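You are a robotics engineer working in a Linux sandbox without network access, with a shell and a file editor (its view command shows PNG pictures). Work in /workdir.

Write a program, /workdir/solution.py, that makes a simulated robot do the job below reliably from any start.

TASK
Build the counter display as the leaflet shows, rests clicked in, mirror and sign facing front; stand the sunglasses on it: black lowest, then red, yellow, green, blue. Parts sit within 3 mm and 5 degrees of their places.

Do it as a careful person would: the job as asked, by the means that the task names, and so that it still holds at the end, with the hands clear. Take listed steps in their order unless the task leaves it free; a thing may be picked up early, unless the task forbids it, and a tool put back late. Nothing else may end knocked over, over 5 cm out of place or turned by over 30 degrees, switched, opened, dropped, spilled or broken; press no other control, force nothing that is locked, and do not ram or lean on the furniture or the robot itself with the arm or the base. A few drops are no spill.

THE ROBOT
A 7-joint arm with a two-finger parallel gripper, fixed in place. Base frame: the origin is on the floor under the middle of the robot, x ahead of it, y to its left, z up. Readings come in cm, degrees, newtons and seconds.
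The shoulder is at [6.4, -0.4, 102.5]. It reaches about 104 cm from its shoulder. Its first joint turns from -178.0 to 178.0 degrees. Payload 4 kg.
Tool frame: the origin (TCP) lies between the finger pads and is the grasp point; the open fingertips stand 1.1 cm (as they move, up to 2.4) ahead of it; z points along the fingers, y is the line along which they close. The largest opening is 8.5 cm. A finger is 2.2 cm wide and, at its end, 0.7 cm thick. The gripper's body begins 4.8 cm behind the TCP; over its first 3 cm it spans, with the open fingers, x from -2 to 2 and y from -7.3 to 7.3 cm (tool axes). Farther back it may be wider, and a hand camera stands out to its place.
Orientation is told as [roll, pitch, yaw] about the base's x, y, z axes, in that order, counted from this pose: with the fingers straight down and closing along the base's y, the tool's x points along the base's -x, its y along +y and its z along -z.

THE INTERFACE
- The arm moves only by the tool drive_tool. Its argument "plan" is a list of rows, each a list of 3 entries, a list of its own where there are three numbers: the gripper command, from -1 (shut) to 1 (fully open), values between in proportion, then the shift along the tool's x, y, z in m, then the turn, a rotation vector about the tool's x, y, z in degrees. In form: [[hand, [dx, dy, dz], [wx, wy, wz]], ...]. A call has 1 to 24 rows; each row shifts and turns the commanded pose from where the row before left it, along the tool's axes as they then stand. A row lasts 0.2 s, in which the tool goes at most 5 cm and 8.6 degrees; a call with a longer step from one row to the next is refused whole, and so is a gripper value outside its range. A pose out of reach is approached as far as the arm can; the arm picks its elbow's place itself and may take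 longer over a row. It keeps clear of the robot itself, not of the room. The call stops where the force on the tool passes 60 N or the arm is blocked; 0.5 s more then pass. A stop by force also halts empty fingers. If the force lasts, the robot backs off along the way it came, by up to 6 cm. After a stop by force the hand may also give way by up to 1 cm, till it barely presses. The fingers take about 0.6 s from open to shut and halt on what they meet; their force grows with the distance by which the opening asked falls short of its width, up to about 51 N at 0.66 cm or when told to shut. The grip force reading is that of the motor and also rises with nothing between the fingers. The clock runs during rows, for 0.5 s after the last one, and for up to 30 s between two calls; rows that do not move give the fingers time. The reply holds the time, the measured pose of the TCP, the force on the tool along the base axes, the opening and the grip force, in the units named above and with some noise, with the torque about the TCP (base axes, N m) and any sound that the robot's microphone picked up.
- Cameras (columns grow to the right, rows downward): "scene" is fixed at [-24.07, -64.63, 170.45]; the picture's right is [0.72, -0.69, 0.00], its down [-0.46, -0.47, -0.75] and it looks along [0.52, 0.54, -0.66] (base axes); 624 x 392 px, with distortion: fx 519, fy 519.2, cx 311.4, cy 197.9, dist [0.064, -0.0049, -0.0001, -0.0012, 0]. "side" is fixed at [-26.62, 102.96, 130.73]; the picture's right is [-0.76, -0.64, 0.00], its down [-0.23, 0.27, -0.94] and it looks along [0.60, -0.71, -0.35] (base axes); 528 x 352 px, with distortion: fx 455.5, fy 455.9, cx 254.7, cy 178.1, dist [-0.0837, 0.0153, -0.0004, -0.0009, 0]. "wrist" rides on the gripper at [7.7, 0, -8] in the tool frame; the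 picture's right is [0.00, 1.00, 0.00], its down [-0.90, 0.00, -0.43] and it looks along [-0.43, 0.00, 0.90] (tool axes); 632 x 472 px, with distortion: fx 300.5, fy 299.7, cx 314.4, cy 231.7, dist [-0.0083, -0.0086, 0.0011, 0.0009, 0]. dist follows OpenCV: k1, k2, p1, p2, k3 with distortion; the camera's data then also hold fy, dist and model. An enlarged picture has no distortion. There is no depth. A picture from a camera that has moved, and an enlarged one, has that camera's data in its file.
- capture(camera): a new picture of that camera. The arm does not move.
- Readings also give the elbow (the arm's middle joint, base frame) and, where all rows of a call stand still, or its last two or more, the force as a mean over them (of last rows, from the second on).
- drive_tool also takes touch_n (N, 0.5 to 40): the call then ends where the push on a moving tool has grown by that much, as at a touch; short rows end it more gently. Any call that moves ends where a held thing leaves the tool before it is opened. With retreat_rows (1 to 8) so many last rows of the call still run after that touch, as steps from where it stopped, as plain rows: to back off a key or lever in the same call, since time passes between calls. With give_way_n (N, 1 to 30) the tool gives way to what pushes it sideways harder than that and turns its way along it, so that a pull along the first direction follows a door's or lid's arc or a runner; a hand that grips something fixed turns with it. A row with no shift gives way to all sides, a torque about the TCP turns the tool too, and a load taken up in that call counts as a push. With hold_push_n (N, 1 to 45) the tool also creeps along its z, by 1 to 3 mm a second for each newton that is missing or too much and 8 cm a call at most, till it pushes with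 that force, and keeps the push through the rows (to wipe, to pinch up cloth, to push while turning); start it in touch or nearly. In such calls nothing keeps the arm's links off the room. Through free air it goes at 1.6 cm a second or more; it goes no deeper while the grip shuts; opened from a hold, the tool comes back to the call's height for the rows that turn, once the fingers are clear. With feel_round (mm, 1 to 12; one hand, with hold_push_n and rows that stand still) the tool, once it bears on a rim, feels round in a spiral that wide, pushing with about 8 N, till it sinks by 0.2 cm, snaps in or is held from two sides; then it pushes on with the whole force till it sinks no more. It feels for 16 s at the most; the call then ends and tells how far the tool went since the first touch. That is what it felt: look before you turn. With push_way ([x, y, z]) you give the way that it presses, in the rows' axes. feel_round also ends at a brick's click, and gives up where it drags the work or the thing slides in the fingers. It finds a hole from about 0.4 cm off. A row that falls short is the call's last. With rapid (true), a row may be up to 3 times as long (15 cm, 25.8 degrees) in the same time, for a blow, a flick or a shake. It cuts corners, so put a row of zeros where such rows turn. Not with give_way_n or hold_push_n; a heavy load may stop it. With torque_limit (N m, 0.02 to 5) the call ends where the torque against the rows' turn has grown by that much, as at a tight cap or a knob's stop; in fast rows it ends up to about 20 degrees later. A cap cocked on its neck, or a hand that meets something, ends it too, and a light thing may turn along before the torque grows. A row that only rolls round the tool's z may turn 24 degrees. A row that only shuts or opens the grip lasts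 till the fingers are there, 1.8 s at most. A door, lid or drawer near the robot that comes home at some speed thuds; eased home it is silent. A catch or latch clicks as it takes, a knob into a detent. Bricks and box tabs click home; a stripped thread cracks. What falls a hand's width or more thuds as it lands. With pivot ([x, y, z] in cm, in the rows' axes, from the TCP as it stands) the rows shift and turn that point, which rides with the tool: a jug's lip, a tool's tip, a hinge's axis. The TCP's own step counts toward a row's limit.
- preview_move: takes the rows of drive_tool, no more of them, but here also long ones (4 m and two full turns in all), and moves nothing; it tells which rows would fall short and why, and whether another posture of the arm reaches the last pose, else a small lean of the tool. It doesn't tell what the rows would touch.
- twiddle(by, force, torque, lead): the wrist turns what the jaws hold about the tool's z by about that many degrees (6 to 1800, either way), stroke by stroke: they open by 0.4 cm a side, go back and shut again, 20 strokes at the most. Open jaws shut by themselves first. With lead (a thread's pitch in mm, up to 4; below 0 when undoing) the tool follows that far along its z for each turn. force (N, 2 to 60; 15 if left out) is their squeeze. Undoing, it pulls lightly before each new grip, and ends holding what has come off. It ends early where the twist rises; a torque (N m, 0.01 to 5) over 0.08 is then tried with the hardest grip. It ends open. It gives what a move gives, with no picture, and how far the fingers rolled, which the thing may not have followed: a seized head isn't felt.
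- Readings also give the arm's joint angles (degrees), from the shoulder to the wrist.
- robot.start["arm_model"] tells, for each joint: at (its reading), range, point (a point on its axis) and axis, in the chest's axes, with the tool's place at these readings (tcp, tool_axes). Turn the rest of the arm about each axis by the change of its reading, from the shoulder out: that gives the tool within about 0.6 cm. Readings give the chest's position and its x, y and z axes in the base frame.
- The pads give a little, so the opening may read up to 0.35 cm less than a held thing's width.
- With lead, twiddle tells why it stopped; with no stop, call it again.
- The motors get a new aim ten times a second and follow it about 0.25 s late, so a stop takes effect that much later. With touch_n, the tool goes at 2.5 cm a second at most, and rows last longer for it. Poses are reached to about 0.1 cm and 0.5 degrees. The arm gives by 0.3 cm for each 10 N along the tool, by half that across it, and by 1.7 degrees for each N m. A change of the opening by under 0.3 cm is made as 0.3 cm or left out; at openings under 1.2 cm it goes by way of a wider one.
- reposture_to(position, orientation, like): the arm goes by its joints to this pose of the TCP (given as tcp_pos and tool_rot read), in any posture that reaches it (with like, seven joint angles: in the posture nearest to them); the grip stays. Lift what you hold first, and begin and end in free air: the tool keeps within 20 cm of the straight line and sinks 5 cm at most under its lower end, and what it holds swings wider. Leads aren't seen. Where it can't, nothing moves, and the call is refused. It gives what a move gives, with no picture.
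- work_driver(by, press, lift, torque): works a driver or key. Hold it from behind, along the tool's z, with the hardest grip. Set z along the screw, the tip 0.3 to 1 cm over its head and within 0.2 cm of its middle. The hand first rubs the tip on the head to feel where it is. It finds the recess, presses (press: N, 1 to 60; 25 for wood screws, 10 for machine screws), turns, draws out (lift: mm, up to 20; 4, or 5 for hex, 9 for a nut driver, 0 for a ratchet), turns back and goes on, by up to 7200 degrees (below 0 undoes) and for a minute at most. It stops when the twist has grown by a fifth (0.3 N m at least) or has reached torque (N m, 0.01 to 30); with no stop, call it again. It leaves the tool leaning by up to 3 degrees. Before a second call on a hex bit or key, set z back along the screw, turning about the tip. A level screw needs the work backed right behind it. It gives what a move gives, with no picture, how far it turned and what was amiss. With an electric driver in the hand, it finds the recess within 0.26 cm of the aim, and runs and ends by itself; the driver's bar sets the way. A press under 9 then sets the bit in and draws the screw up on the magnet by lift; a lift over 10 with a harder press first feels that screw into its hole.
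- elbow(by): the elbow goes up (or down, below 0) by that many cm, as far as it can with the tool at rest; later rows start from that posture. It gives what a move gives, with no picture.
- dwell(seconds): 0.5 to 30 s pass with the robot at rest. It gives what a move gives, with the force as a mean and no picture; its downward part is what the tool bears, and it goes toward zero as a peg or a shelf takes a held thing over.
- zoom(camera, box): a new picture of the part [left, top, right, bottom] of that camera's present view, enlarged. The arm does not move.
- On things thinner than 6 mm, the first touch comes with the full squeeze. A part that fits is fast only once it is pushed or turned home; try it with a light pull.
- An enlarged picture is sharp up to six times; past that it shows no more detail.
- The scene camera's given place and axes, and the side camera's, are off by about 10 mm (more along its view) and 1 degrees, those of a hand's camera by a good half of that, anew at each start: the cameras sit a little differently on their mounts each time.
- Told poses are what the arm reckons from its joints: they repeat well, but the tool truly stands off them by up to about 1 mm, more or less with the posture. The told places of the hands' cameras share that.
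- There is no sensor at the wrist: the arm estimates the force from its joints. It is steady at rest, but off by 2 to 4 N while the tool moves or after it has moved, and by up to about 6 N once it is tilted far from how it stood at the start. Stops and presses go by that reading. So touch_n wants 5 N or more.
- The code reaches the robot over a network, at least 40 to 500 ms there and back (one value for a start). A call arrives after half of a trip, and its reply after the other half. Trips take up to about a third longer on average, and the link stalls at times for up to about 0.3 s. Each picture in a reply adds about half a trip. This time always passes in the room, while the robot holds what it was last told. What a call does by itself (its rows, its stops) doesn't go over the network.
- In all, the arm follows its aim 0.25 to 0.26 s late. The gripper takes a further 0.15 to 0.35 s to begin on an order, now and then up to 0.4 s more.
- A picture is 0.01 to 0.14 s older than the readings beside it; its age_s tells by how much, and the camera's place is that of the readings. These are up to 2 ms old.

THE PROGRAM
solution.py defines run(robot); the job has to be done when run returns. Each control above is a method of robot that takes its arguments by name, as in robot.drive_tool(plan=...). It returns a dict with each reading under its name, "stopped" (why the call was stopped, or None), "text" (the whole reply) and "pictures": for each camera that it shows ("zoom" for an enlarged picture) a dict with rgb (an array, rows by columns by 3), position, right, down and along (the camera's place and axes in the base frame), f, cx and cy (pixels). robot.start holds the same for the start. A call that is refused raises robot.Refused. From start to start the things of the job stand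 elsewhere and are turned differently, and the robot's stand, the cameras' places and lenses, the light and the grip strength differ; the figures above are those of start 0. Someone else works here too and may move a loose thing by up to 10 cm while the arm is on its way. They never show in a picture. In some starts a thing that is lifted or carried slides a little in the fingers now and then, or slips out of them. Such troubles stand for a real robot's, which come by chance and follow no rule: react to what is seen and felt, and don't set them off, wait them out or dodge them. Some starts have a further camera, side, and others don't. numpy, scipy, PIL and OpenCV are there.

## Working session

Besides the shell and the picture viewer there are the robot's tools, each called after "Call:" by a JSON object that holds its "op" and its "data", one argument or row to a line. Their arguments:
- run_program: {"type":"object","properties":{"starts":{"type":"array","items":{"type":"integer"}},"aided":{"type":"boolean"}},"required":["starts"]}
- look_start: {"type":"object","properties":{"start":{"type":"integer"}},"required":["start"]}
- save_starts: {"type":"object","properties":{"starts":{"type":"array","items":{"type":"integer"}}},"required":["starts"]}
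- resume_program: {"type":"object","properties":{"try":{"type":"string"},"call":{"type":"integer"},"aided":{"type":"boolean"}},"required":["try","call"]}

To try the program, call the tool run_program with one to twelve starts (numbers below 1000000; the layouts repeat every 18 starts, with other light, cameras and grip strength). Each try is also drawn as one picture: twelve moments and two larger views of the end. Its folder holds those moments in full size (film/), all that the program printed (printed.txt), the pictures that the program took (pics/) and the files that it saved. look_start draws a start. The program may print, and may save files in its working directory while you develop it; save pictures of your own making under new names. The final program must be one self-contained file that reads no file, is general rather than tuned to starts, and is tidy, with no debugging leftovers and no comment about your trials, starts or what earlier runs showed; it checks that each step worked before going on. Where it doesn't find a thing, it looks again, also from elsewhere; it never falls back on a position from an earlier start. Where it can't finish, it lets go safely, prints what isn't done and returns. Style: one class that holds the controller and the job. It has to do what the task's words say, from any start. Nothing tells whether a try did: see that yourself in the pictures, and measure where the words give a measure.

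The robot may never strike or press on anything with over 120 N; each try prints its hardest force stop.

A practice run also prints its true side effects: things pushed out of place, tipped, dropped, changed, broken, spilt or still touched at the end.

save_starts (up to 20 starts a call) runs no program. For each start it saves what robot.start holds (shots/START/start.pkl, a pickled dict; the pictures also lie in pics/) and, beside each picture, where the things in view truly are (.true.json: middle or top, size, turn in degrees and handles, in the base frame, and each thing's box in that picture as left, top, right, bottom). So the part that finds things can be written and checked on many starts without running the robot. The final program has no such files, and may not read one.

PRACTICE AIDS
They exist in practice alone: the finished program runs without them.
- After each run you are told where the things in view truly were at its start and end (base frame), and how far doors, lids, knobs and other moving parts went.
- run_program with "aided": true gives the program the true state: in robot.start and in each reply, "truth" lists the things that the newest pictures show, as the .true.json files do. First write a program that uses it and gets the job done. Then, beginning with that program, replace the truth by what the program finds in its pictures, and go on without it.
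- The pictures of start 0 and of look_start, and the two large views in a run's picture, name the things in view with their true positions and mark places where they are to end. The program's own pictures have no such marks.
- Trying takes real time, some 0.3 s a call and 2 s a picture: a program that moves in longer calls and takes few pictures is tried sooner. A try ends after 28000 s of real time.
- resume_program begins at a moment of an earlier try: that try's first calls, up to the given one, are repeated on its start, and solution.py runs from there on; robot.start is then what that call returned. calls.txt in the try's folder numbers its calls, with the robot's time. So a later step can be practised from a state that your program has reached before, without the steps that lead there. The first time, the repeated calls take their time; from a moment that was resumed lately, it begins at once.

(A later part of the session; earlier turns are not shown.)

```bash
cd /workdir && sed -n 1,345p src/e_job.py
```

```text
    def look_from(self, target, extent, distance, heading, lean=(0, 0)):
        """Takes the camera to a free place at this distance from a point, with about this lean of
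        the tool, and pictures a box of this half size round the point."""
        sight = np.radians(7)
        spot = self.wrist_seat[:3, 3] + distance * np.array([-np.sin(sight), 0, np.cos(sight)])
        changes = sorted(itertools.product(range(-40, 41, 5), repeat=2), key=np.linalg.norm)
        poses = np.array([turn("x", lean[0] + a) @ turn("y", lean[1] + b) @ turn("z", heading) @ DOWN
                          for a, b in changes])
        poses[:, :3, 3] = target - poses[:, :3, :3] @ spot
        merit = np.minimum(self.posture(poses)[0], 1) + self.gaps(poses, 3)
        self.travel(poses[np.argmax(merit.round(1))])
        return self.look(target + CORNERS[:, :3] * extent)

    def look_round(self, spot, extent, distance):
        """Pictures of a spot from three sides."""
        heading = 90 * round(attitude(self.aim)[1] / 90)
        return [self.look_from(spot, extent, distance, heading, lean) for lean in ((22, -5), (0, -32), (-22, -5))]

    def overview(self):
        """Pictures of the whole tray, each zone from two sides."""
        zones = (((-2, -31, 1), (19, 12, 2), 36, -270, (-8, 5)), ((0, 0, 2), (16, 12, 1), 40, -270, (-15, -10)),
                 ((-2, -31, 1), (19, 12, 2), 36, -180, (5, -22)), ((-2, 29, 1), (19, 13, 1), 36, -180, (0, -25)),
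                 ((-3, 29, 1), (20, 13, 1), 36, -90, (8, 12)), ((0, 0, 2), (16, 12, 1), 40, -90, (15, -10)))
        return [self.look_from(apply(self.tray.pose, target), *rest) for target, *rest in zones]

    def outline(self, thing, pose):
        return (pose @ thing.shape.solids @ CORNERS.T)[:, :3].swapaxes(1, 2).reshape(-1, 3)

    def look_at(self, part, *poses, margin=1.5, camera=None):
        """A picture enlarged to the part at these poses."""
        return self.look(np.concatenate([self.outline(part, pose) for pose in poses]), margin, camera)

    def steadied(self, view, play, reach, *without):
        """Corrects a fixed camera's pose by the things whose places are known. Gives the fit."""
        shapes = [moved(thing.shape, thing.pose) for thing in self.things(self.held, *without)]
        cover = np.concatenate([self.room] + [self.pose_of(thing) @ thing.shape.solids for thing in without])
        found = fit([view], shapes, np.eye(4), stiffness(play, view.pose), cover, reach)
        view.pose = inverse(found.pose) @ view.pose
        return found

    def far_views(self, part, *poses):
        """Pictures of a part from those fixed cameras that can make out its surroundings."""
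        views = [self.look_at(part, *poses, margin=5, camera=camera) for camera in self.cameras.values()]
        fits = [self.steadied(view, (0.15, 0.15, 0.1, 0.01, 0.01, 0.05), 0.4, part) for view in views]
        return [view for view, found in zip(views, fits) if found.support > 0.3 and found.count > 100]

    # ------------------------------------------------------------------------ the survey

    def set_kit(self, base, tray):
        """Takes over the poses of the base and the tray, with the parts in their holders."""
        self.base.pose, self.tray.pose = levelled(base), levelled(tray)
        self.room = self.tray.pose @ SURROUNDINGS
        for name, known in KINDS.items():
            for part, home in zip([part for part in self.parts if part.name == name], known.homes):
                part.pose = self.tray.pose @ home

    def find_base(self):
        """Looks for the base from high up, from one place after another. Gives the view."""
        height = self.shoulder[2] + 10
        self.lift(max(height + 4 - self.tool[2, 3], 0))
        self.straighten(shift(46, 10, height + 3) @ turn("z", -180) @ DOWN)
        for x, y in ((52, 10), (52, -12), (52, 32), (62, 10), (42, 20)):
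            self.travel(self.eased(shift(x, y, height) @ turn("z", -180) @ turn("y", 20) @ DOWN))
            view = self.look()
            prior = stiffness([3, 3, 3, 0.3, 0.3, 5])
            fits = [fit([view], [BASE], guess @ inverse(BASE_SEAT), prior, self.room, 1.5)
                    for guess in base_guesses(view)]
            best = max(fits, key=lambda found: found.support, default=None)
            if best and best.support > 0.5:
                self.set_kit(best.pose, best.pose)
                return view
        return None

    def learn_colour(self, views):
        """Notes how the tray's wood looks to the camera of these views."""
        grid = apply(self.tray.pose, list(itertools.product(range(-16, 16), range(-39, 40), [0])))
        colours = np.concatenate([colours_at(view, grid[visible(view, grid, self.solids())]) for view in views])
        views[0].camera.wood = np.median(tones(colours), axis=0) if len(colours) > 100 else None

    def align(self, views, things, reaches, rise):
        """Finds the true seat of the hand's camera together with the pose of the kit."""
        frame = self.base.pose
        shapes = [moved(thing.shape, inverse(frame) @ thing.pose) for thing in things]
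        pose, self.wrist.mount, support = calibrate(views, shapes, frame, self.solids(*things),
                                                    self.wrist.mount, reaches, rise)
        self.set_kit(pose, pose @ inverse(frame) @ self.tray.pose)
        return support

    def feel_base(self):
        """Takes the kit's height from a light touch of the shut fingertips on the base."""
        self.opening = 0.0
        spot = self.base.pose @ BASE_SEAT @ shift(-4, 0, tip_ahead(0)) @ turn("z", -90) @ DOWN
        self.travel(shift(0, 0, 2.5) @ spot)
        for _ in range(4):
            height = self.tool[2, 3]
            self.follow([shift(0, 0, -2.5) @ spot], pace=0.4, touch_n=7)
            if height - self.tool[2, 3] < 0.15:
                break
        rise = shift(0, 0, self.tool[2, 3] - spot[2, 3])
        self.set_kit(rise @ self.base.pose, rise @ self.tray.pose)
        self.lift(4)

    def set_up_camera(self, camera):
        """Finds a fixed camera's true pose. Tells whether the camera can be used."""
        view = self.look(self.outline(self.tray, self.tray.pose), 4, camera)
        self.learn_colour([view])
        if camera.wood is None:
            return False
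        pans = [spin(np.radians([tilt, pan, 0])) for tilt, pan in itertools.product(np.arange(-3.5, 3.6, 0.35), repeat=2)]
        view.pose = view.told @ pans[np.argmax(agreement(view, pans, self.things(), self.solids))]
        for reach in (1.5, 0.7):
            found = self.steadied(view, (1, 1, 1.5, 0.5, 0.5, 1), reach)
            self.learn_colour([view])
        camera.mount = inverse(view.told) @ view.pose
        return found.support > 0.3 and camera.wood is not None

    def survey(self):
        """Finds the kit, learns its colour and the cameras' true poses, and finds the parts."""
        first = self.find_base()
        if first is None:
            return False
        views = self.overview() + [first]
        self.learn_colour(views)
        self.align(views, [self.base], (1.6, 1.0, 0.6, 0.3), 3)
        self.feel_base()
        self.align(views, [self.base], (0.6, 0.3), 0.003)
        tray = fit(views, [TRAY], self.tray.pose, stiffness((1, 1, 0.01, 0.01, 0.01, 2)), self.solids(self.tray), 1.0)
        self.set_kit(self.base.pose, tray.pose)
        support = self.align(views, [self.base, self.tray], (0.3, 0.15, 0.1), 0.003)
        self.take_stock(views[:-1])
        self.lift(18)
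        self.cameras = {name: camera for name, camera in self.cameras.items() if self.set_up_camera(camera)}
        return support > 0.4

    # ------------------------------------------------------------------------ keeping track

    def sighting(self, views, part, pose, play, reach=0.5):
        """Fits a part to the pictures near a pose; play counts along level axes."""
        prior, solids = level_stiffness(play, part.shape, pose), self.solids(part)
        return best_of(fit(views, [part.shape], pose, prior, solids, distance) for distance in (reach, 0.2))

    def borne_out(self, part, found, least=0.33):
        return found.support > least and found.weakest > part.kind.sure * found.support and found.count >= 20

    def recognise(self, views, part, pose, reach=0.5):
        """Takes the part to be near this pose if the pictures bear that out."""
        tilt = 1.5 if part.name in ("glasses", "mirror", "sign") else 0.5
        guesses = [pose, pose @ turn("z", 180)] if part.name == "shelf" else [pose]
        found = best_of(self.sighting(views, part, guess, (0.4, 0.4, 0.08, 0.5, tilt, 3), reach)
                        for guess in guesses)
        if self.borne_out(part, found):
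            part.pose = found.pose
        return self.borne_out(part, found)

    def in_view(self, views, part, pose):
        """Tells whether the pictures would show most of the part at this pose."""
        points = np.concatenate([apply(pose @ box, INNER) for box in part.shape.solids])
        return np.any([visible(view, points, self.solids(part)) for view in views], 0).mean() > 0.65

    def free_homes(self, part):
        others = [other.pose for other in self.parts
                  if other.name == part.name and other.pose is not None and other is not self.held]
        homes = [self.tray.pose @ home for home in part.kind.homes]
        return [home for home in homes if all(difference(home, pose)[0] > 1 for pose in others)]

    def lose(self, part):
        """Notes that it is no longer known where a part is."""
        self.doubt = self.outline(part, self.pose_of(part)).mean(0)
        self.built.pop(part.place, None)
        part.pose = part.place = None
        part.failed = []
        if part is self.held:
            self.held = None

    def take_stock(self, views):
        """Checks where the loose parts are, and searches the pictures for those that are not.
        Tells whether all of them are found."""
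        loose = [part for part in self.parts if part.place is None and part is not self.held]
        for part in [part for part in loose if part.pose is not None and self.in_view(views, part, part.pose)
                     and not self.recognise(views, part, part.pose)]:
            self.lose(part)
        for part in loose:
            if part.pose is None:
                any(self.recognise(views, part, home) for home in self.free_homes(part))
        for name in KINDS:
            missing = [part for part in loose if part.name == name and part.pose is None]
            if missing:
                self.search(views, missing)
        self.doubt = None
        return all(part.pose is not None for part in loose)

    def clear_doubt(self):
        """Looks closely at the place where something has gone amiss, and then all over the tray."""
        spot = np.r_[self.doubt[:2], self.tray.pose[2, 3] + 1]
        self.lift(5)
        views = self.look_round(spot, (13, 15, 1), 32)
        if not self.take_stock(views):
            self.take_stock(views + self.overview())

    def search(self, views, missing):
        """Looks for parts of one kind that lie somewhere on or by the tray."""
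        part, solids = missing[0], self.solids()
        standing = self.solids(self.tray)[len(self.room):]
        finds = []
        for pair in flat_guesses(views, self.tray.pose, part.shape, part.kind.stances, standing, len(missing) + 7):
            fits = []
            for flat in pair:
                fits.append(self.sighting(views, part, flat, (0.6, 0.6, 0.08, 0.3, 0.3, 8), 0.6))
                leaning = laid_down(part.shape, flat, solids, self.tray.pose[2, 3] + 3)
                if max(np.divide(difference(flat, leaning), (0.3, 2))) > 1:
                    fits.append(self.sighting(views, part, leaning, (0.8, 0.8, 0.4, 6, 6, 8), 0.9))
            found = best_of(fits)
            found.filling = filling(views, part.shape, found.pose, standing)
            if self.borne_out(part, found, 1.15 - found.filling) and found.filling > 0.7:
                finds.append(found)
        taken = np.zeros((0, 4, 4))
        for found in sorted(finds, key=lambda found: -found.support - found.filling):
            body = found.pose @ part.shape.solids
            if missing and clearance(body[None], taken)[0] > -0.4:
                missing.pop().pose = found.pose
                taken = np.concatenate([taken, body])

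    def track_display(self, view, hosts, without):
        """Fits the base with all that stands on it to a picture, and then the hosts one by one."""
        members = [self.base] + [part for part in self.built.values() if part is not without]
        frame = self.base.pose
        shapes = [moved(member.shape, inverse(frame) @ member.pose) for member in members]
        for play, reach in ((0.25, 0.5), (1.5, 2.0)):
            found = fit([view], shapes, frame, stiffness((play, play, 0.06, 0.03, 0.03, 1.5 * play)),
                        self.solids(*members), reach)
            if found.support > 0.4 and found.count > 30:
                break
        else:
            return False
        for member in members:
            member.pose = levelled(found.pose) @ inverse(frame) @ member.pose
        for host in hosts:
            found = fit([view], [host.shape], host.pose, stiffness(host.kind.slack), self.solids(host), 0.3)
            if found.support > 0.4:
                host.pose = found.pose
        return True

    def track_held(self, views):
        """Fits the held part to the pictures: it may have slid along the pads or turned between them."""
        part, pose, solids = self.held, self.pose_of(self.held), self.solids(self.held)
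        give = 3 if part.name == "glasses" else 1
        tight, loose, wide = (
            stiffness((slide, 0.06 * give, slide / 2, 0.7 * give, twisting, 0.7 * give), inverse(part.pose))
            for slide, twisting in ((0.07, 1), (0.6, 5), (1.5, 10)))
        firm, slid = fit(views, [part.shape], pose, tight, solids, 0.3), fit(views, [part.shape], pose, loose, solids, 1.0)
        found = slid if slid.support > firm.support + 0.04 else firm
        if not self.borne_out(part, found):
            found = hunt(views, part.shape, pose, wide, solids)
        if self.borne_out(part, found):
            self.put(part, found.pose)
        return self.borne_out(part, found)

    # ------------------------------------------------------------------------ planning

    def hosts(self, place):
        """The parts that carry the part of this place."""
        name, number = place
        if name in ("rest", "glasses"):
            return [self.built["shelf", number]]
        return [self.built["side", side] for side in (0, 1)] if name in ("shelf", "mirror") else []

    def seat(self, place):
        """Where the part of this place belongs."""
        name, number = place
        if name == "side":
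            return self.base.pose @ BASE_SEAT @ shift(0.9, (8.2, -8.2)[number], -1.1)
        if name == "sign":
            return self.base.pose @ BASE_SEAT @ shift(-13.4, 0, -1.1)
        if name in ("rest", "glasses"):
            return self.hosts(place)[0].pose @ shift(-0.1 if name == "rest" else -0.55, 0, 0.9)
        point = (12, 0, 14.8) if name == "mirror" else (STEP_RUN * number - 10.6, 0, STEP_RISE * number + 2.7)
        left, right = (apply(side.pose, point) for side in self.hosts(place))
        return shift(*(left + right) / 2) @ turn("z", np.degrees(np.arctan2(*(left - right)[:2] * (-1, 1))))

    def tool_for(self, part, grip, tilt, placing):
        """The tool's pose in the part's frame. A part that is set in tilts with the hand; one that
        is taken tilts as far as its holder lets it, and the pads make up the rest."""
        if placing:
            return about((0, 0, part.kind.nose), turn("y", -tilt)) @ grip.pose
        play = min(tilt, part.kind.play)
        return turn("y", -play) @ about(grip.contact, turn("y", play - tilt)) @ grip.pose

    def righted(self, grip, tilt):
        """Where a tilted hand, with the grip loosened, has pushed the part upright."""
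        return shift(0.2 * (tilt > 3)) @ about(grip.contact, turn("y", -tilt)) @ grip.pose

    def access(self, part, pose, tilts=(0,), placing=False):
        """For each grip of the part at this pose: what it costs to have the hand there
        (infinite where it can't be), and the tilt to use."""
        known, obstacles = part.kind, self.solids(part)
        choices = list(itertools.product(known.grips, tilts))
        tools = pose @ np.array([self.tool_for(part, *choice, placing) for choice in choices])
        last = pose @ np.array([self.righted(*choice) for choice in choices]) if placing else tools
        rise = known.entry + 0.5 if placing else known.lift
        poses = np.stack([tools, shift(0, 0, rise) @ tools, last, last @ shift(0, 0, -2)], 1)
        room, _, roll = (value.reshape(-1, 4) for value in self.posture(poses.reshape(-1, 4, 4)))
        costs = (np.tile(np.subtract(tilts, tilts[0]), len(known.grips)) ** 2 / (30 if placing else 12)
                 + np.maximum(1 - room.min(1), 0) + np.maximum(np.abs(roll[:, 0]) - 160, 0) / 8)
        costs[room[:, :3].min(1) < 0] = np.inf
        widths = np.repeat([grip.width for grip in known.grips], len(tilts))
        for width in set(widths):
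            chosen = (widths == width) & np.isfinite(costs)
            if chosen.any():
                bodies = poses[chosen].reshape(-1, 1, 4, 4) @ hand_boxes(width + (0.9 if placing else known.spread))
                fingers, rest = (clearance(body, obstacles, 0.8).reshape(-1, 4).min(1)
                                 for body in (bodies[:, :4], bodies[:, 4:]))
                costs[chosen] += np.where((fingers < 0.03) | (rest < 0.15), np.inf,
                                          15 * np.maximum(0.25 - fingers, 0) + 25 * (0.8 - rest) ** 2)
        costs = costs.reshape(len(known.grips), -1)
        return costs.min(1), np.array(tilts)[costs.argmin(1)]

    def stages(self, part):
        """Poses at which a part can be set down to be gripped anew."""
        poses = [home @ turn("z", flip) for home in self.free_homes(part)
                 for flip in ((0, 180) if part.name == "rest" else (0,))]
        obstacles = grown(self.solids(part), 0.01)
        spots = [self.tray.pose @ shift(x, y, 0) for y in (29, 25, 33) for x in (-3, -9, 3)]
        for spot in spots if part.kind.stances else []:
            lying = [spot @ turn("z", yaw) @ stance for yaw in range(0, 360, 45) for stance in part.kind.stances]
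            bodies = (shift(0, 0, 0.6) @ np.array(lying))[:, None] @ part.shape.solids
            free = clearance(bodies, obstacles) > 0.5
            if free.mean() > 0.7:
                return poses + list(itertools.compress(lying, free))
        return poses

    def plan(self, part, place, staged):
        """The first move of the cheapest way to bring a part to its place, or None."""
        known = part.kind
        own = np.array([grip.cost + 6 * sum(grip is other for other in part.failed) for grip in known.grips])
        taking, pick_tilts = self.access(part, part.pose, known.pick_tilts)
        stages = [None] + (self.stages(part) if staged else [])
        setting = [self.access(part, self.seat(place), known.place_tilts, True)]
        setting += [self.access(part, pose) for pose in stages[1:]]
        costs = np.array([cost for cost, _ in setting])
        if part.name == "rest":
            costs[0] += [0 if grip.width == 1.2 and grip.pose[2, 2] < -0.8 else 25 for grip in known.grips]
        onward = np.r_[0, np.full(len(stages) - 1, np.inf)]
        for _ in range(2):
            hops = (own + costs[:, None] + costs).min(2) + 12 + onward
            onward[1:] = hops.min(1)[1:]
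```

```bash
cd /workdir && sed -n 345,660p src/e_job.py
```

```text
            onward[1:] = hops.min(1)[1:]
        totals = own + taking + costs + onward[:, None]
        stage, grip = np.unravel_index(np.argmin(totals), totals.shape)
        if not np.isfinite(totals[stage, grip]):
            return None
        return Record(part=part, grip=known.grips[grip], cost=totals[stage, grip], pick_tilt=pick_tilts[grip],
                      place_tilt=setting[stage][1][grip], stage=stages[stage], place=None if stage else place)

    def choose(self, place):
        """The best next move toward filling a place."""
        name, number = place
        parts = [self.built[place]] if place in self.built else [
            part for part in self.parts if part.name == name and part.place is None
            and part.pose is not None and part.colour in (None, GLASSES_ORDER[number])]
        for staged in (False, True):
            moves = [move for move in (self.plan(part, place, staged) for part in parts) if move]
            best = min(moves, key=lambda move: move.cost, default=None)
            if best and (staged or best.cost < 25 or name != "rest"):
                return best
        return None

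    # ------------------------------------------------------------------------ handling

    def approach(self, move):
        """Brings the open fingers round the part, as long as it is seen to be where it was."""
        part, grip = move.part, move.grip
        hold = self.tool_for(part, grip, move.pick_tilt, False)
        self.opening = grip.width + part.kind.spread
        if not self.travel(self.eased(part.pose @ hold @ shift(0, 0, -5.5))):
            self.doubt = self.tool[:3, 3]
            return False
        expected = part.pose
        if not self.recognise([self.look_at(part, expected)], part, expected, 0.7):
            self.doubt = part.pose[:3, 3]
            part.failed.append(grip)
            return False
        if max(np.divide(difference(expected, part.pose), (0.6, 5))) > 1:
            return False
        goal, free = part.pose @ hold, self.force
        if self.follow([self.eased(goal @ shift(0, 0, -back)) for back in (4.5, 2.5, 0)], pace=0.8, touch_n=9):
            self.settle(goal)
        self.unload(free)
        if difference(self.tool, goal)[0] < 0.45 and self.in_place(part):
            return True
        self.back_off(move)
        return False

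    def in_place(self, part):
        """Tells whether a part that lies free is still between the fingers."""
        if any(difference(part.pose, self.tray.pose @ home)[0] < 1 for home in part.kind.homes) or part.place:
            return True
        expected = part.pose
        return (self.recognise([self.look_at(part, expected)], part, expected)
                and max(np.divide(difference(expected, part.pose), (0.5, 5))) < 1)

    def pick(self, move):
        """Takes the part and draws it clear. Tells whether it is in the hand."""
        part, grip = move.part, move.grip
        if not self.approach(move):
            return False
        move.origin = part.pose
        self.set_opening(0.0)
        if 0.5 * grip.width < self.width < 1.2 * grip.width + 0.15:
            self.take_over(part, grip)
            if self.lift(part.kind.lift, pace=0.5, touch_n=14) or self.hand_empty():
                return True
        self.release(grip.width + 1.1)
        self.back_off(move)
        return False

    def back_off(self, move):
        """Gives up a grip that has not worked."""
        move.part.failed.append(move.grip)
        self.doubt = move.part.pose[:3, 3]
        self.withdraw()

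    def hand_empty(self):
        return self.width < 0.12

    def take_over(self, part, grip):
        """Counts the part as held: flat between the pads, and along them where it was seen."""
        offset = untwist(inverse(self.tool) @ self.pose_of(part) @ grip.pose)
        self.held, part.pose = part, twist(offset * (1, 0, 1, 0, 1, 0)) @ inverse(grip.pose)
        self.built.pop(part.place, None)
        part.place = None

    def release(self, opening):
        part = self.held
        if part:
            pose, self.held = self.pose_of(part), None
            self.put(part, pose)
        self.set_opening(opening)

    def withdraw(self):
        """Draws the open fingers back along themselves."""
        self.follow([self.eased(self.aim @ shift(0, 0, -back)) for back in (2.5, 5)], pace=0.8, touch_n=12)

    def goal_of(self, move):
        return self.seat(move.place) if move.place else move.stage

    def carry_pose(self, move, height):
        """The tool's pose with the held part at this height over its goal."""
        tilt = about((0, 0, move.part.kind.nose), turn("y", -move.place_tilt))
        return shift(0, 0, height) @ self.goal_of(move) @ tilt @ inverse(move.part.pose)

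    def height_left(self, move):
        return self.tool[2, 3] - self.carry_pose(move, 0)[2, 3]

    def line_up(self, move, heights):
        """Brings the held part over its goal, by sight of both. Tells whether that has worked."""
        part = move.part
        for height in heights:
            if self.hand_empty() or (not self.travel(self.eased(self.carry_pose(move, part.kind.entry + height)))
                                     and self.stopped):
                return False
            views = [self.look_at(part, self.pose_of(part), self.goal_of(move), margin=2 + height)]
            if move.place:
                self.track_display(views[0], self.hosts(move.place), part)
            seen = self.track_held(views + self.far_views(part, self.pose_of(part), self.goal_of(move)))
        return seen

    def lower(self, move):
        """Lowers the part until it bears on something, and feels for its seat if it is not in it yet.
        Gives the force in free air."""
        known = move.part.kind
        self.follow([self.carry_pose(move, known.entry + 0.5)], pace=0.6)
        self.settle(self.carry_pose(move, known.entry + 0.5))
        free = self.force
        self.follow([self.carry_pose(move, -0.25)], pace=0.3, touch_n=7)
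        if move.part.name == "mirror":
            self.wipe_in(move)
        elif self.height_left(move) > known.caught and not self.hand_empty():
            self.run_rows([self.aim] * 3, hold_push_n=9, feel_round=3.5,
                          push_way=(-self.aim[2, :3]).tolist())
        return free

    def wipe_in(self, move):
        """Slides a plate that bears on the posts to and fro until it drops: along them where it
        has missed their slots, across them where they have missed its notches."""
        for _ in range(3):
            left = self.height_left(move)
            if left < move.part.kind.caught or self.hand_empty():
                return
            way = self.goal_of(move)[:3, 0 if 1.8 < left < 3.1 else 1]
            for step in [0.1] * 4 + [-0.2] * 2 + [-0.1] * 4:
                self.run_rows([shift(*step * way) @ self.aim])
                if self.height_left(move) < left - 0.1:
                    break
            else:
                return
            self.follow([shift(0, 0, -0.25 - self.height_left(move)) @ self.aim], pace=0.3, touch_n=7)

    def press(self, free, limit):
        """Presses down, harder and harder, until something clicks."""
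        for _ in range(8):
            load = self.force[2] - free[2]
            if "snap" in self.heard or load > limit - 3:
                break
            self.lift(-min(0.6, (limit - load) / 24), pace=0.3)
        return "snap" in self.heard

    def set_upright(self, move):
        """Loosens the grip so that the part slides home, and pushes it upright if it went in tilted."""
        part, grip, tilt = move.part, move.grip, move.place_tilt
        contact = apply(self.pose_of(part), grip.contact)
        push = apply(self.goal_of(move) @ shift(0.2), grip.contact) - contact
        self.release(grip.width + 0.85)
        if tilt > 3 and move.place:
            self.follow([shift(*push[:2], 0) @ self.aim], pace=0.3, touch_n=8)
            self.follow([self.eased(shift(-0.3, 0, 2.3) @ self.aim)], pace=0.6)
        self.put(part, self.goal_of(move))

    def insert(self, move):
        """Sets the held part into its place or on its stage, and lets go of it once it is in."""
        part = move.part
        for attempt in range(6):
            if not self.line_up(move, (2.2, 0.6)[attempt % 2:]):
                if self.hand_empty():
                    return False
                self.lift(1.5, pace=0.5)
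                continue
            self.heard = ""
            free = self.lower(move)
            if self.hand_empty():
                return False
            if -0.5 < self.height_left(move) < part.kind.caught:
                if move.place and part.name == "rest":
                    part.clicked = self.press(free, 42)
                self.unload(free)
                self.set_upright(move)
                self.withdraw()
                return True
            self.unload(free)
            self.lift(part.kind.entry + 0.6 - self.height_left(move), pace=0.5)
        return False

    def put_back(self, move):
        """Sets the held part down where it was taken from."""
        move.place, move.stage, move.place_tilt = None, move.origin, move.pick_tilt
        if not self.insert(move) and not self.hand_empty():
            self.follow([self.carry_pose(move, 0)], pace=0.3, touch_n=7)
            self.set_upright(move)
            self.withdraw()
        move.part.failed.append(move.grip)
        self.doubt = move.origin[:3, 3]

    def carry_out(self, move):
        """Makes a move. Tells whether it has brought the part into a place on the display."""
        part = move.part
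        if not self.pick(move):
            return False
        if not self.insert(move) and not self.hand_empty():
            self.put_back(move)
        if self.held:
            self.lose(part)
            self.set_opening(3.0)
        elif move.place:
            self.built[move.place], part.place = part, move.place
        return part.place is not None

    def push_home(self, part):
        """Presses a rest that stands in its socket with the shut fingertips until it clicks."""
        tips = self.pose_of(part) @ shift(-0.5, 0, 1.9 + tip_ahead(0))
        self.opening = 0.0
        choices = [tips @ turn("z", heading) @ DOWN for heading in (180, 0)]
        goal = max(choices, key=lambda pose: self.gaps([shift(0, 0, 3) @ pose])[0])
        self.travel(shift(0, 0, 3) @ goal)
        self.heard, free = "", self.force
        self.follow([shift(0, 0, -0.3) @ goal], pace=0.4, touch_n=8)
        part.clicked = self.press(free, 54)
        self.unload(free)
        self.lift(4)

    def seated(self, place, views, thorough=False):
        """Tells whether the pictures show the part of this place in its seat; None if they don't
        show it at all."""
        part, seat = self.built[place], self.seat(place)
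        finds = [self.sighting(views, part, shift(0, 0, rise) @ seat, (0.3, 0.3, 0.25, 2, 2, 2))
                 for rise in (0, 0.7 * part.kind.entry)]
        if thorough:
            finds.append(hunt(views, part.shape, seat, level_stiffness((0.8, 0.8, 0.8, 5, 12, 5), part.shape, seat),
                              self.solids(part)))
        found = best_of(finds)
        if not self.borne_out(part, found):
            return None
        part.pose = found.pose
        middle = part.shape.edges.reshape(-1, 3).mean(0)
        distance = np.linalg.norm(apply(found.pose, middle) - apply(seat, middle))
        limits = (0.45, 7) if part.name == "glasses" else (0.28, 3.5)
        if distance > limits[0] or difference(found.pose, seat)[1] > limits[1]:
            return False
        part.pose = fit(views, [part.shape], seat, stiffness(part.kind.slack), self.solids(part), 0.3).pose
        return True

    def check(self, place):
        """Looks at a part that has just been set in, from more sides if in doubt, and presses a rest
        that has not clicked."""
        part = self.built[place]
        view = self.look_at(part, part.pose, margin=3)
        self.track_display(view, self.hosts(place), part)
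        verdict = self.seated(place, [view] + self.far_views(part, part.pose))
        if not verdict:
            points = self.outline(part, self.seat(place))
            views = self.look_round(points.mean(0), np.ptp(points, axis=0) / 2 + 2, 22)
            verdict = self.seated(place, views + self.far_views(part, part.pose), True)
        if verdict is None:
            self.lose(part)
        elif verdict and part.name == "rest" and not part.clicked:
            self.push_home(part)
        return verdict

    # ------------------------------------------------------------------------ the job

    def fill(self, place):
        """Brings a part into a place, with as many tries as it takes, within reason."""
        searches = 0
        for _ in range(10):
            if self.doubt is not None:
                self.clear_doubt()
            move = self.choose(place)
            if move is None:
                searches += 1
                if searches > 2:
                    break
                self.take_stock(self.overview())
            elif self.carry_out(move) and self.check(place):
                return True
        return False

    def build(self):
        """Does the job. Gives what is left undone."""
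        if not self.survey():
            return PLACES
        for index, place in enumerate(PLACES):
            if not self.fill(place):
                return PLACES[index:]
        return []

    def finish(self):
        """Draws the hand clear of the work."""
        self.release(max(self.opening, 3.0))
        self.lift(6)
        if self.tray.pose is not None:
            self.travel(self.eased(self.tray.pose @ shift(-8, 0, 38) @ turn("z", attitude(self.aim)[1]) @ DOWN))


def run(robot):
    builder = DisplayBuilder(robot)
    undone = builder.build()
    builder.finish()
    if undone:
        print("Not done:", ", ".join(f"{name} {number + 1}" for name, number in undone))
```

```bash
cd /workdir && cat devhook.py resume.py e1.py build.sh lg.sh ed.py dv.py pl.py; ls runs
```

```text
import pickle, time, traceback
np.set_printoptions(precision=2,suppress=True,linewidth=170)
def S(f): return '%.2f/%.2f'%(f.support,f.weakest)
def P6(T): return '[%.2f %.2f %.2f | %.1f %.1f %.1f]'%(*T[:3,3],*Rotation.from_matrix(T[:3,:3]).as_euler('xyz',degrees=True))
LOG=open('log.txt','w'); CALLS=open('moves.txt','w')
def log(*a): print(*a,file=LOG,flush=True)
_fit=fit; LAST=[]
def fit(*a,**k):
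    r=_fit(*a,**k); LAST.append(r); del LAST[:-9]; return r
_best=best_of; BEST=[0]
def best_of(F): BEST[0]=_best(F); return BEST[0]
class Spy:
    def __init__(s,robot): s.r=robot; s.truth=robot.start.get('truth') or []; s.n=0
    def __getattr__(s,k):
        f=getattr(s.r,k)
        if k in('start','Refused'): return f
        def g(**a):
            s.n+=1; r=f(**a)
            if k!='zoom': print(s.n,k[:6],len(a.get('plan',[])),*[x for x in a if x!='plan'],'t%.1f'%r['t'],r['tcp_pos'],r['tool_rot'],'F',r['force'],'w',r['width'],(r.get('stopped') or '')[:50],file=CALLS,flush=True)
            if k=='zoom' and a['camera']=='wrist': s.truth=r.get('truth') or []
            return r
        return g
class Dev(DisplayBuilder):
    n=0; notes=[]
    def __init__(s,robot): super().__init__(Spy(robot))
    def rel(s,T): return P6(inverse(s.tray.pose)@T)
    def note(s,*a): Dev.notes.append(' '.join(map(str,a))+' t%.0f'%s.last['t'])
    def tr(s,p):
        if p.pose is None: return ''
        e=p.shape.edges.reshape(-1,3); c=apply(s.pose_of(p),(e.min(0)+e.max(0))/2)
        T=[t for t in s.robot.truth if p.name in t['name'] and (p.colour or '') in t['name']]
        if not T: return ''
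        t=min(T,key=lambda t:np.linalg.norm(t['centre']-c))
        if p.name=='rest' and np.linalg.norm(t['centre']-c)>2: return ''
        return 'TRUE%s y%.0f t%d'%((t['centre']-c).round(2),t['yaw'],t['tilt'])
    def state(s): return dict(tray=s.tray.pose,base=s.base.pose,room=s.room,opening=s.opening,tool=s.tool,width=s.width,cams={c.name:(c.mount,c.wood) for c in [s.wrist,*s.cameras.values()]},
        parts=[(p.name,p.colour,None if p.pose is None else s.pose_of(p),p.place,p is s.held) for p in s.parts],clicked=[p.clicked for p in s.parts])
    def look(s,*a,**k):
        v=super().look(*a,**k); w=v.camera is s.wrist; Dev.n+=w
        pickle.dump(dict(rgb=v.rgb,told=v.told,f=v.f,centre=v.centre,robot=v.robot,name=v.camera.name,truth=s.robot.truth,call=s.robot.n,**s.state()),open('v%03d%s.pkl'%(Dev.n,'' if w else v.camera.name),'wb'))
        if w: log('   v%d t%.0f c%d'%(Dev.n,s.last['t'],s.robot.n),'q',s.joints.round().astype(int),'w',s.width)
        return v
    def read(s,r):
        super().read(r); s.last=r
        if (r.get('stopped') and 'as was asked' not in r['stopped']) or s.fell_short or 'heard' in r.get('text',''): log('   ! t%.1f'%r['t'],r['tcp_pos'],r['force'],'w',r['width'],[l[:75] for l in r['text'].split('\n') if l.startswith(('stopp','out','heard','fel'))])
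        if 'left the tool' in (r.get('stopped') or '') and getattr(s,'held',None): s.note('SLIP',s.held.name)
        if 'thud' in r.get('text',''): s.note('thud')
    def set_up_camera(s,c):
        r=super().set_up_camera(c); log('camera',c.name,r,'%.2f %d'%(LAST[-1].support,LAST[-1].count),P6(c.mount),c.wood); return r
    def steadied(s,v,play,*a):
        p=v.pose; r=super().steadied(v,play,*a)
        if play[0]<.5: log('   far',v.camera.name,'%.2f %d'%(r.support,r.count),(inverse(p)@v.pose)[:3,3])
        return r
    def survey(s):
        r=super().survey(); log('tray',P6(s.tray.pose),'base',s.rel(s.base.pose),'mount',P6(s.wrist.mount),'wood',s.wrist.wood,r); return r
    def take_stock(s,views):
        old=[p.pose for p in s.parts]; r=super().take_stock(views); log('STOCK',r,len(views),'v%d'%Dev.n)
        for p,o in zip(s.parts,old):
            if p.place is None and (o is None or p.pose is None or max(np.divide(difference(o,p.pose),(.6,5)))>1): log('  stock',p.name,p.colour or '',None if p.pose is None else s.rel(p.pose),s.tr(p))
        if not r: s.note('lost',*[p.name for p in s.parts if p.pose is None])
        return r
    def choose(s,place):
        t=time.time(); m=super().choose(place); pickle.dump(dict(call=s.robot.n,**s.state()),open('s_%.0f.pkl'%s.last['t'],'wb'))
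        if m: log('MOVE t%.0f c%d'%(s.last['t'],s.robot.n),*place,'from',s.rel(m.part.pose),'grip',m.grip.width,m.grip.contact,'dir',m.grip.pose[:3,2],'cam',m.grip.pose[:3,0].round(),'tilts',m.pick_tilt,m.place_tilt,'cost %.1f'%m.cost,'' if m.place else 'stage '+s.rel(m.stage))
        else: log('NO MOVE',place); s.note('nomove',*place)
        return m
    def recognise(s,views,part,pose,reach=.5):
        r=super().recognise(views,part,pose,reach)
        F=sorted(LAST[-1-(part.name=='shelf'):],key=lambda f:-f.support)
        if len(views)<3 or not r: log('   seen' if len(views)<3 else '  stock not',part.name,r,*map(S,F),F[0].count,P6(inverse(pose)@F[0].pose),s.tr(part))
        return r
    def pick(s,m):
        r=super().pick(m); log('   picked',r,'w',s.width,'F',s.force)
        if not r: s.note('nopick',m.part.name)
        return r
    def track_held(s,v):
        a=s.held.pose; r=super().track_held(v); log('   held',r,S(LAST[-2]),S(LAST[-1]),LAST[-1].count,P6(inverse(a)@s.held.pose),'slid',P6(inverse(s.tool@a)@LAST[-1].pose),s.tr(s.held)); return r
    def track_display(s,v,hosts,without):
        a=s.base.pose; r=super().track_display(v,hosts,without); f=LAST[-1-len(hosts)*r]
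        log('   disp',r,'%.2f %d'%(f.support,f.count),P6(inverse(a)@s.base.pose),*[s.tr(h) for h in hosts]); return r
    def lower(s,m,*a):
        f=super().lower(m,*a); log('   lowered left %.2f'%s.height_left(m),'F',s.force-f,'lat',(s.tool-s.carry_pose(m,0))[:2,3])
        if s.height_left(m)>m.part.kind.caught: s.note('retry',m.part.name)
        return f
    def press(s,free,limit):
        z=s.tool[2,3]; r=super().press(free,limit); log('   press',r,'F',s.force-free,'dz %.2f'%(s.tool[2,3]-z))
        if not r: s.note('noclick')
        return r
    def seated(s,place,views,*a):
        r=super().seated(place,views,*a); f=BEST[0]
        log('   seated',r,S(f),f.count,P6(inverse(s.seat(place))@f.pose),s.tr(s.built[place]))
        if not r: s.note('unseated',*place,r)
        return r
DisplayBuilder=Dev; _run=run
def run(robot):
    t=time.time()
    if 'arm_model' in robot.start: pickle.dump(robot.start,open('start.pkl','wb'))
    try: _run(robot)
    except Exception: log(traceback.format_exc()); print(traceback.format_exc()[-300:])
    print('notes',Dev.notes[:14],'real %.0f'%(time.time()-t))

import glob
def rdir(run): return glob.glob('/workdir/runs/%s'%run.replace('/','_start'))[0]
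def restore(s,d):
    s.tray.pose,s.base.pose,s.room,s.opening=d['tray'],d['base'],d['room'],d['opening']
    for c in [s.wrist,*s.cameras.values()]:
        if c.name in d['cams']: c.mount,c.wood=d['cams'][c.name]
    s.built={}; s.held=None
    for p,(n,c,pose,place,h),k in zip(s.parts,d['parts'],d['clicked']):
        p.pose,p.place,p.clicked=pose,place,k
        if place: s.built[place]=p
        if h: s.held=p; p.pose=inverse(d['tool'])@pose
    return s

def resumed(robot,run,t):
    n=int(run.split('/')[1]); real=robot.start
    class R:
        start=pickle.load(open(f'/workdir/shots/{n}/start.pkl' if n<18 else rdir(run)+'/start.pkl','rb'))
        def __getattr__(s,k): return getattr(robot,k)
    s=Dev(R()); s.read(real); d=pickle.load(open(rdir(run)+'/s_%d.pkl'%t,'rb')); restore(s,d); s.robot.n=d['call']
    s.cameras={k:c for k,c in s.cameras.items() if k in d['cams']}
    return s
SHOTS=[]
def snap(s,part,label,cams=('side',),margin=3):
    for c in cams:
        v=DisplayBuilder.__mro__[1].look(s,s.outline(part,s.pose_of(part)),margin,s.cameras.get(c))
        im=v.rgb[:,:,::-1].copy(); cv2.putText(im,label,(5,25),0,.8,(0,255,0),2); SHOTS.append(cv2.resize(im,(420,290),interpolation=cv2.INTER_AREA))
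    ims=SHOTS+[SHOTS[0]*0]*(-len(SHOTS)%3)
    cv2.imwrite('sheet.png',np.vstack([np.hstack(ims[i:i+3]) for i in range(0,len(ims),3)]))
def guarded(f):
    def run(robot):
        global _run
        _run=f; _devrun(robot)
    return run
_devrun=run
@guarded
def run(robot):
    s=resumed(robot,'019/0',764)
    m=s.choose(('glasses',4)); s.pick(m); p=m.part
    s.line_up(m,(2.2,.6)); free=s.lower(m); s.unload(free)
    C=('side','wrist')
    snap(s,p,'lowered',C)
    grip=m.grip
    contact = apply(s.pose_of(p), grip.contact)
    push = apply(s.goal_of(m) @ shift(0.2), grip.contact) - contact
    s.release(grip.width + 0.85); snap(s,p,'open',C)
    for k in range(2):
        s.follow([shift(*push[:2]/2, 0) @ s.aim], pace=0.3, touch_n=8); snap(s,p,'push%d'%k,C)
    s.follow([s.eased(shift(-0.3, 0, 2.3) @ s.aim)], pace=0.6); snap(s,p,'up',C)
    s.withdraw(); snap(s,p,'away',C)
#!/bin/bash
cd /workdir; cat src/a_geo.py src/b_parts.py src/c_vis.py src/d_ctl.py src/e_job.py "$@" > solution.py; python3 -c "import solution"
#!/bin/bash
# lg.sh RUN START PATTERN [N]
grep -v "far s" /workdir/runs/$1_start$2/log.txt | sed -n "/$3/,\$p" | cut -c1-${5:-200} | head -${4:-40}
def sub(f,a,b,n=1):
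    f='/workdir/src/'+{'a':'a_geo','b':'b_parts','c':'c_vis','d':'d_ctl','e':'e_job'}[f]+'.py' if len(f)==1 else f
    s=open(f).read(); assert s.count(a)>=1,(f,a); open(f,'w').write(s.replace(a,b,n))
def between(f,a,b,new):
    f='/workdir/src/'+{'a':'a_geo','b':'b_parts','c':'c_vis','d':'d_ctl','e':'e_job'}[f]+'.py' if len(f)==1 else f
    s=open(f).read(); i=s.index(a); j=s.index(b,i+1); open(f,'w').write(s[:i]+new+s[j:])
"""dev helpers"""
import pickle,sys,json,glob
exec(''.join(open('/workdir/src/'+f).read() for f in ('a_geo.py','b_parts.py','c_vis.py','d_ctl.py','e_job.py')))
np.set_printoptions(precision=2,suppress=True,linewidth=170)
MODELS={k:v.shape for k,v in KINDS.items()}
MID=[(50.1,7.5),(55,12.5),(50,2.5),(60,17.5),(50,12.5),(60,12.5),(60,22.5),(45,17.5),(60,7.5),(60,12.5),(55,12.5),(50,2.5),(50,2.5),(65,7.5),(50,12.5),(55,12.5),(60,12.5),(60,17.5)]
def P6(T): return '[%.2f %.2f %.2f | %.1f %.1f %.1f]'%(*T[:3,3],*Rotation.from_matrix(T[:3,:3]).as_euler('xyz',degrees=True))
def sheet(ims,cols,scale=1,out='/workdir/v/a.png'):
    ims=[cv2.resize(i,(int(632*scale),int(472*scale)),interpolation=cv2.INTER_AREA) for i in ims]
    ims+=[ims[0]*0]*(-len(ims)%cols)
    cv2.imwrite(out,np.vstack([np.hstack(ims[i:i+cols]) for i in range(0,len(ims),cols)]))
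def rdir(run): return glob.glob('/workdir/runs/%s'%run.replace('/','_start'))[0]
def restore(s,d):
    s.tray.pose,s.base.pose,s.room,s.opening=d['tray'],d['base'],d['room'],d['opening']
    for c in [s.wrist,*s.cameras.values()]:
        if c.name in d['cams']: c.mount,c.wood=d['cams'][c.name]
    s.built={}; s.held=None
    for p,(n,c,pose,place,h),k in zip(s.parts,d['parts'],d['clicked']):
        p.pose,p.place,p.clicked=pose,place,k
        if place: s.built[place]=p
        if h: s.held=p; p.pose=inverse(d['tool'])@pose
    return s
def builder(run,d):
    n=int(run.split('/')[1]); f=f'/workdir/shots/{n}/start.pkl'
    s=DisplayBuilder(Record(start=pickle.load(open(f if glob.glob(f) else '/workdir/shots/0/start.pkl','rb')))); s.tool=s.aim=d['tool']; s.width=d['width']
    return restore(s,d)
def load(run,n,name=''):
    d=pickle.load(open(rdir(run)+'/v%03d%s.pkl'%(n,name),'rb')); m,w=d['cams'][d['name']]
    t=d['told']; p=dict(rgb=d['rgb'],position=t[:3,3],right=t[:3,0],down=t[:3,1],along=t[:3,2],f=d['f'],cx=d['centre'][0],cy=d['centre'][1])
    v=make_view(p,Record(mount=m,wood=w,name=d['name']),d['robot']); v.d=d; return v
def state(run,t): return builder(run,pickle.load(open(rdir(run)+'/s_%d.pkl'%t,'rb')))
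def draw(v,s,things=None,im=None,col=(255,0,255)):
    im=v.rgb[:,:,::-1].copy() if im is None else im
    for t in things or s.things(s.tray):
        P,_=edge_samples(v,t.shape,s.pose_of(t),s.solids(),4)
        for q in project(v,apply(s.pose_of(t),P))[0]: cv2.circle(im,tuple(int(round(a*16)) for a in q),9,col,-1,cv2.LINE_AA,4)
    return im
def show(items,cols=3,scale=.75,over=False):
    ims=[]
    for run,n,name in items:
        v=load(run,n,name); im=draw(v,builder(run,v.d)) if over else v.rgb[:,:,::-1].copy()
        cv2.putText(im,'%s %d%s'%(run,n,name),(5,22),0,.7,(0,255,0),2); ims.append(im)
    sheet(ims,cols,scale)
def nominal(n):
    s=DisplayBuilder(Record(start=pickle.load(open(f'/workdir/shots/{n}/start.pkl','rb'))))
    K=shift(MID[n][0]+.25,MID[n][1],74.92); s.set_kit(K,K)
    for p,i in zip([p for p in s.parts if p.name=='glasses'],(3,0,4,1,2)): p.pose=K@p.kind.homes[i]
    for i,p in enumerate(p for p in s.parts if p.name=='shelf'): p.pose=K@shift(-15.5+6*i,28,0)
    return s
def weights(v,s,p,pose):
    im=cv2.resize(v.rgb[:,:,::-1].copy(),None,fx=1,fy=1)
    for it in gather([v],[p.shape],pose,s.solids(p),.1):
        for q,w in zip(it.pixels,edge_pull(it,pose,.02)[2]): cv2.circle(im,tuple(int(round(a*16)) for a in q),20,(0,int(255*w),int(255*(1-w))),-1,cv2.LINE_AA,4)
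    return im
import time
exec(open('/workdir/dv.py').read())
def desc(m):
    g=m.grip; d=g.pose[:3,2]; l=np.degrees(np.arctan2(d[0]+d[1],-d[2]))
    return '%s y%.0f l%.0f c%s t%d/%d $%.0f%s'%(m.part.name[:2],g.contact[1],l,'+-'[int(g.pose[0,0]+g.pose[1,0]<0)],m.pick_tilt,m.place_tilt,m.cost,'' if m.place else '>stage w%.1f'%g.width)
def go(s):
    out=[]
    for place in PLACES:
        if place in s.built: continue
        for _ in range(4):
            m=s.choose(place)
            if not m: out.append('NONE %s'%(place,)); p=[p for p in s.parts if p.name==place[0] and p.place is None and p.colour in(None,GLASSES_ORDER[place[1]])][0]; break
            out.append(desc(m)); p=m.part
            if m.place: break
            p.pose=m.stage
        p.pose=s.seat(place); p.place=place; s.built[place]=p
    return out
if __name__=='__main__':
  for n in map(int,sys.argv[1:]):
    t=time.time(); print(n,' | '.join(go(nominal(n))),'%.1fs'%(time.time()-t))
002_start1
003_start0
004_start0
005_start0
006_start0
007_start0
008_start0
009_start0
010_start0
011_start0
012_start0
013_start14
014_start14
015_start0
016_start0
017_start0
017_start12
017_start3
018_start0
018_start1
018_start13
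018_start2
018_start4
018_start8
019_start0
019_start1
019_start13
019_start2
019_start3
019_start8
020_start0
```

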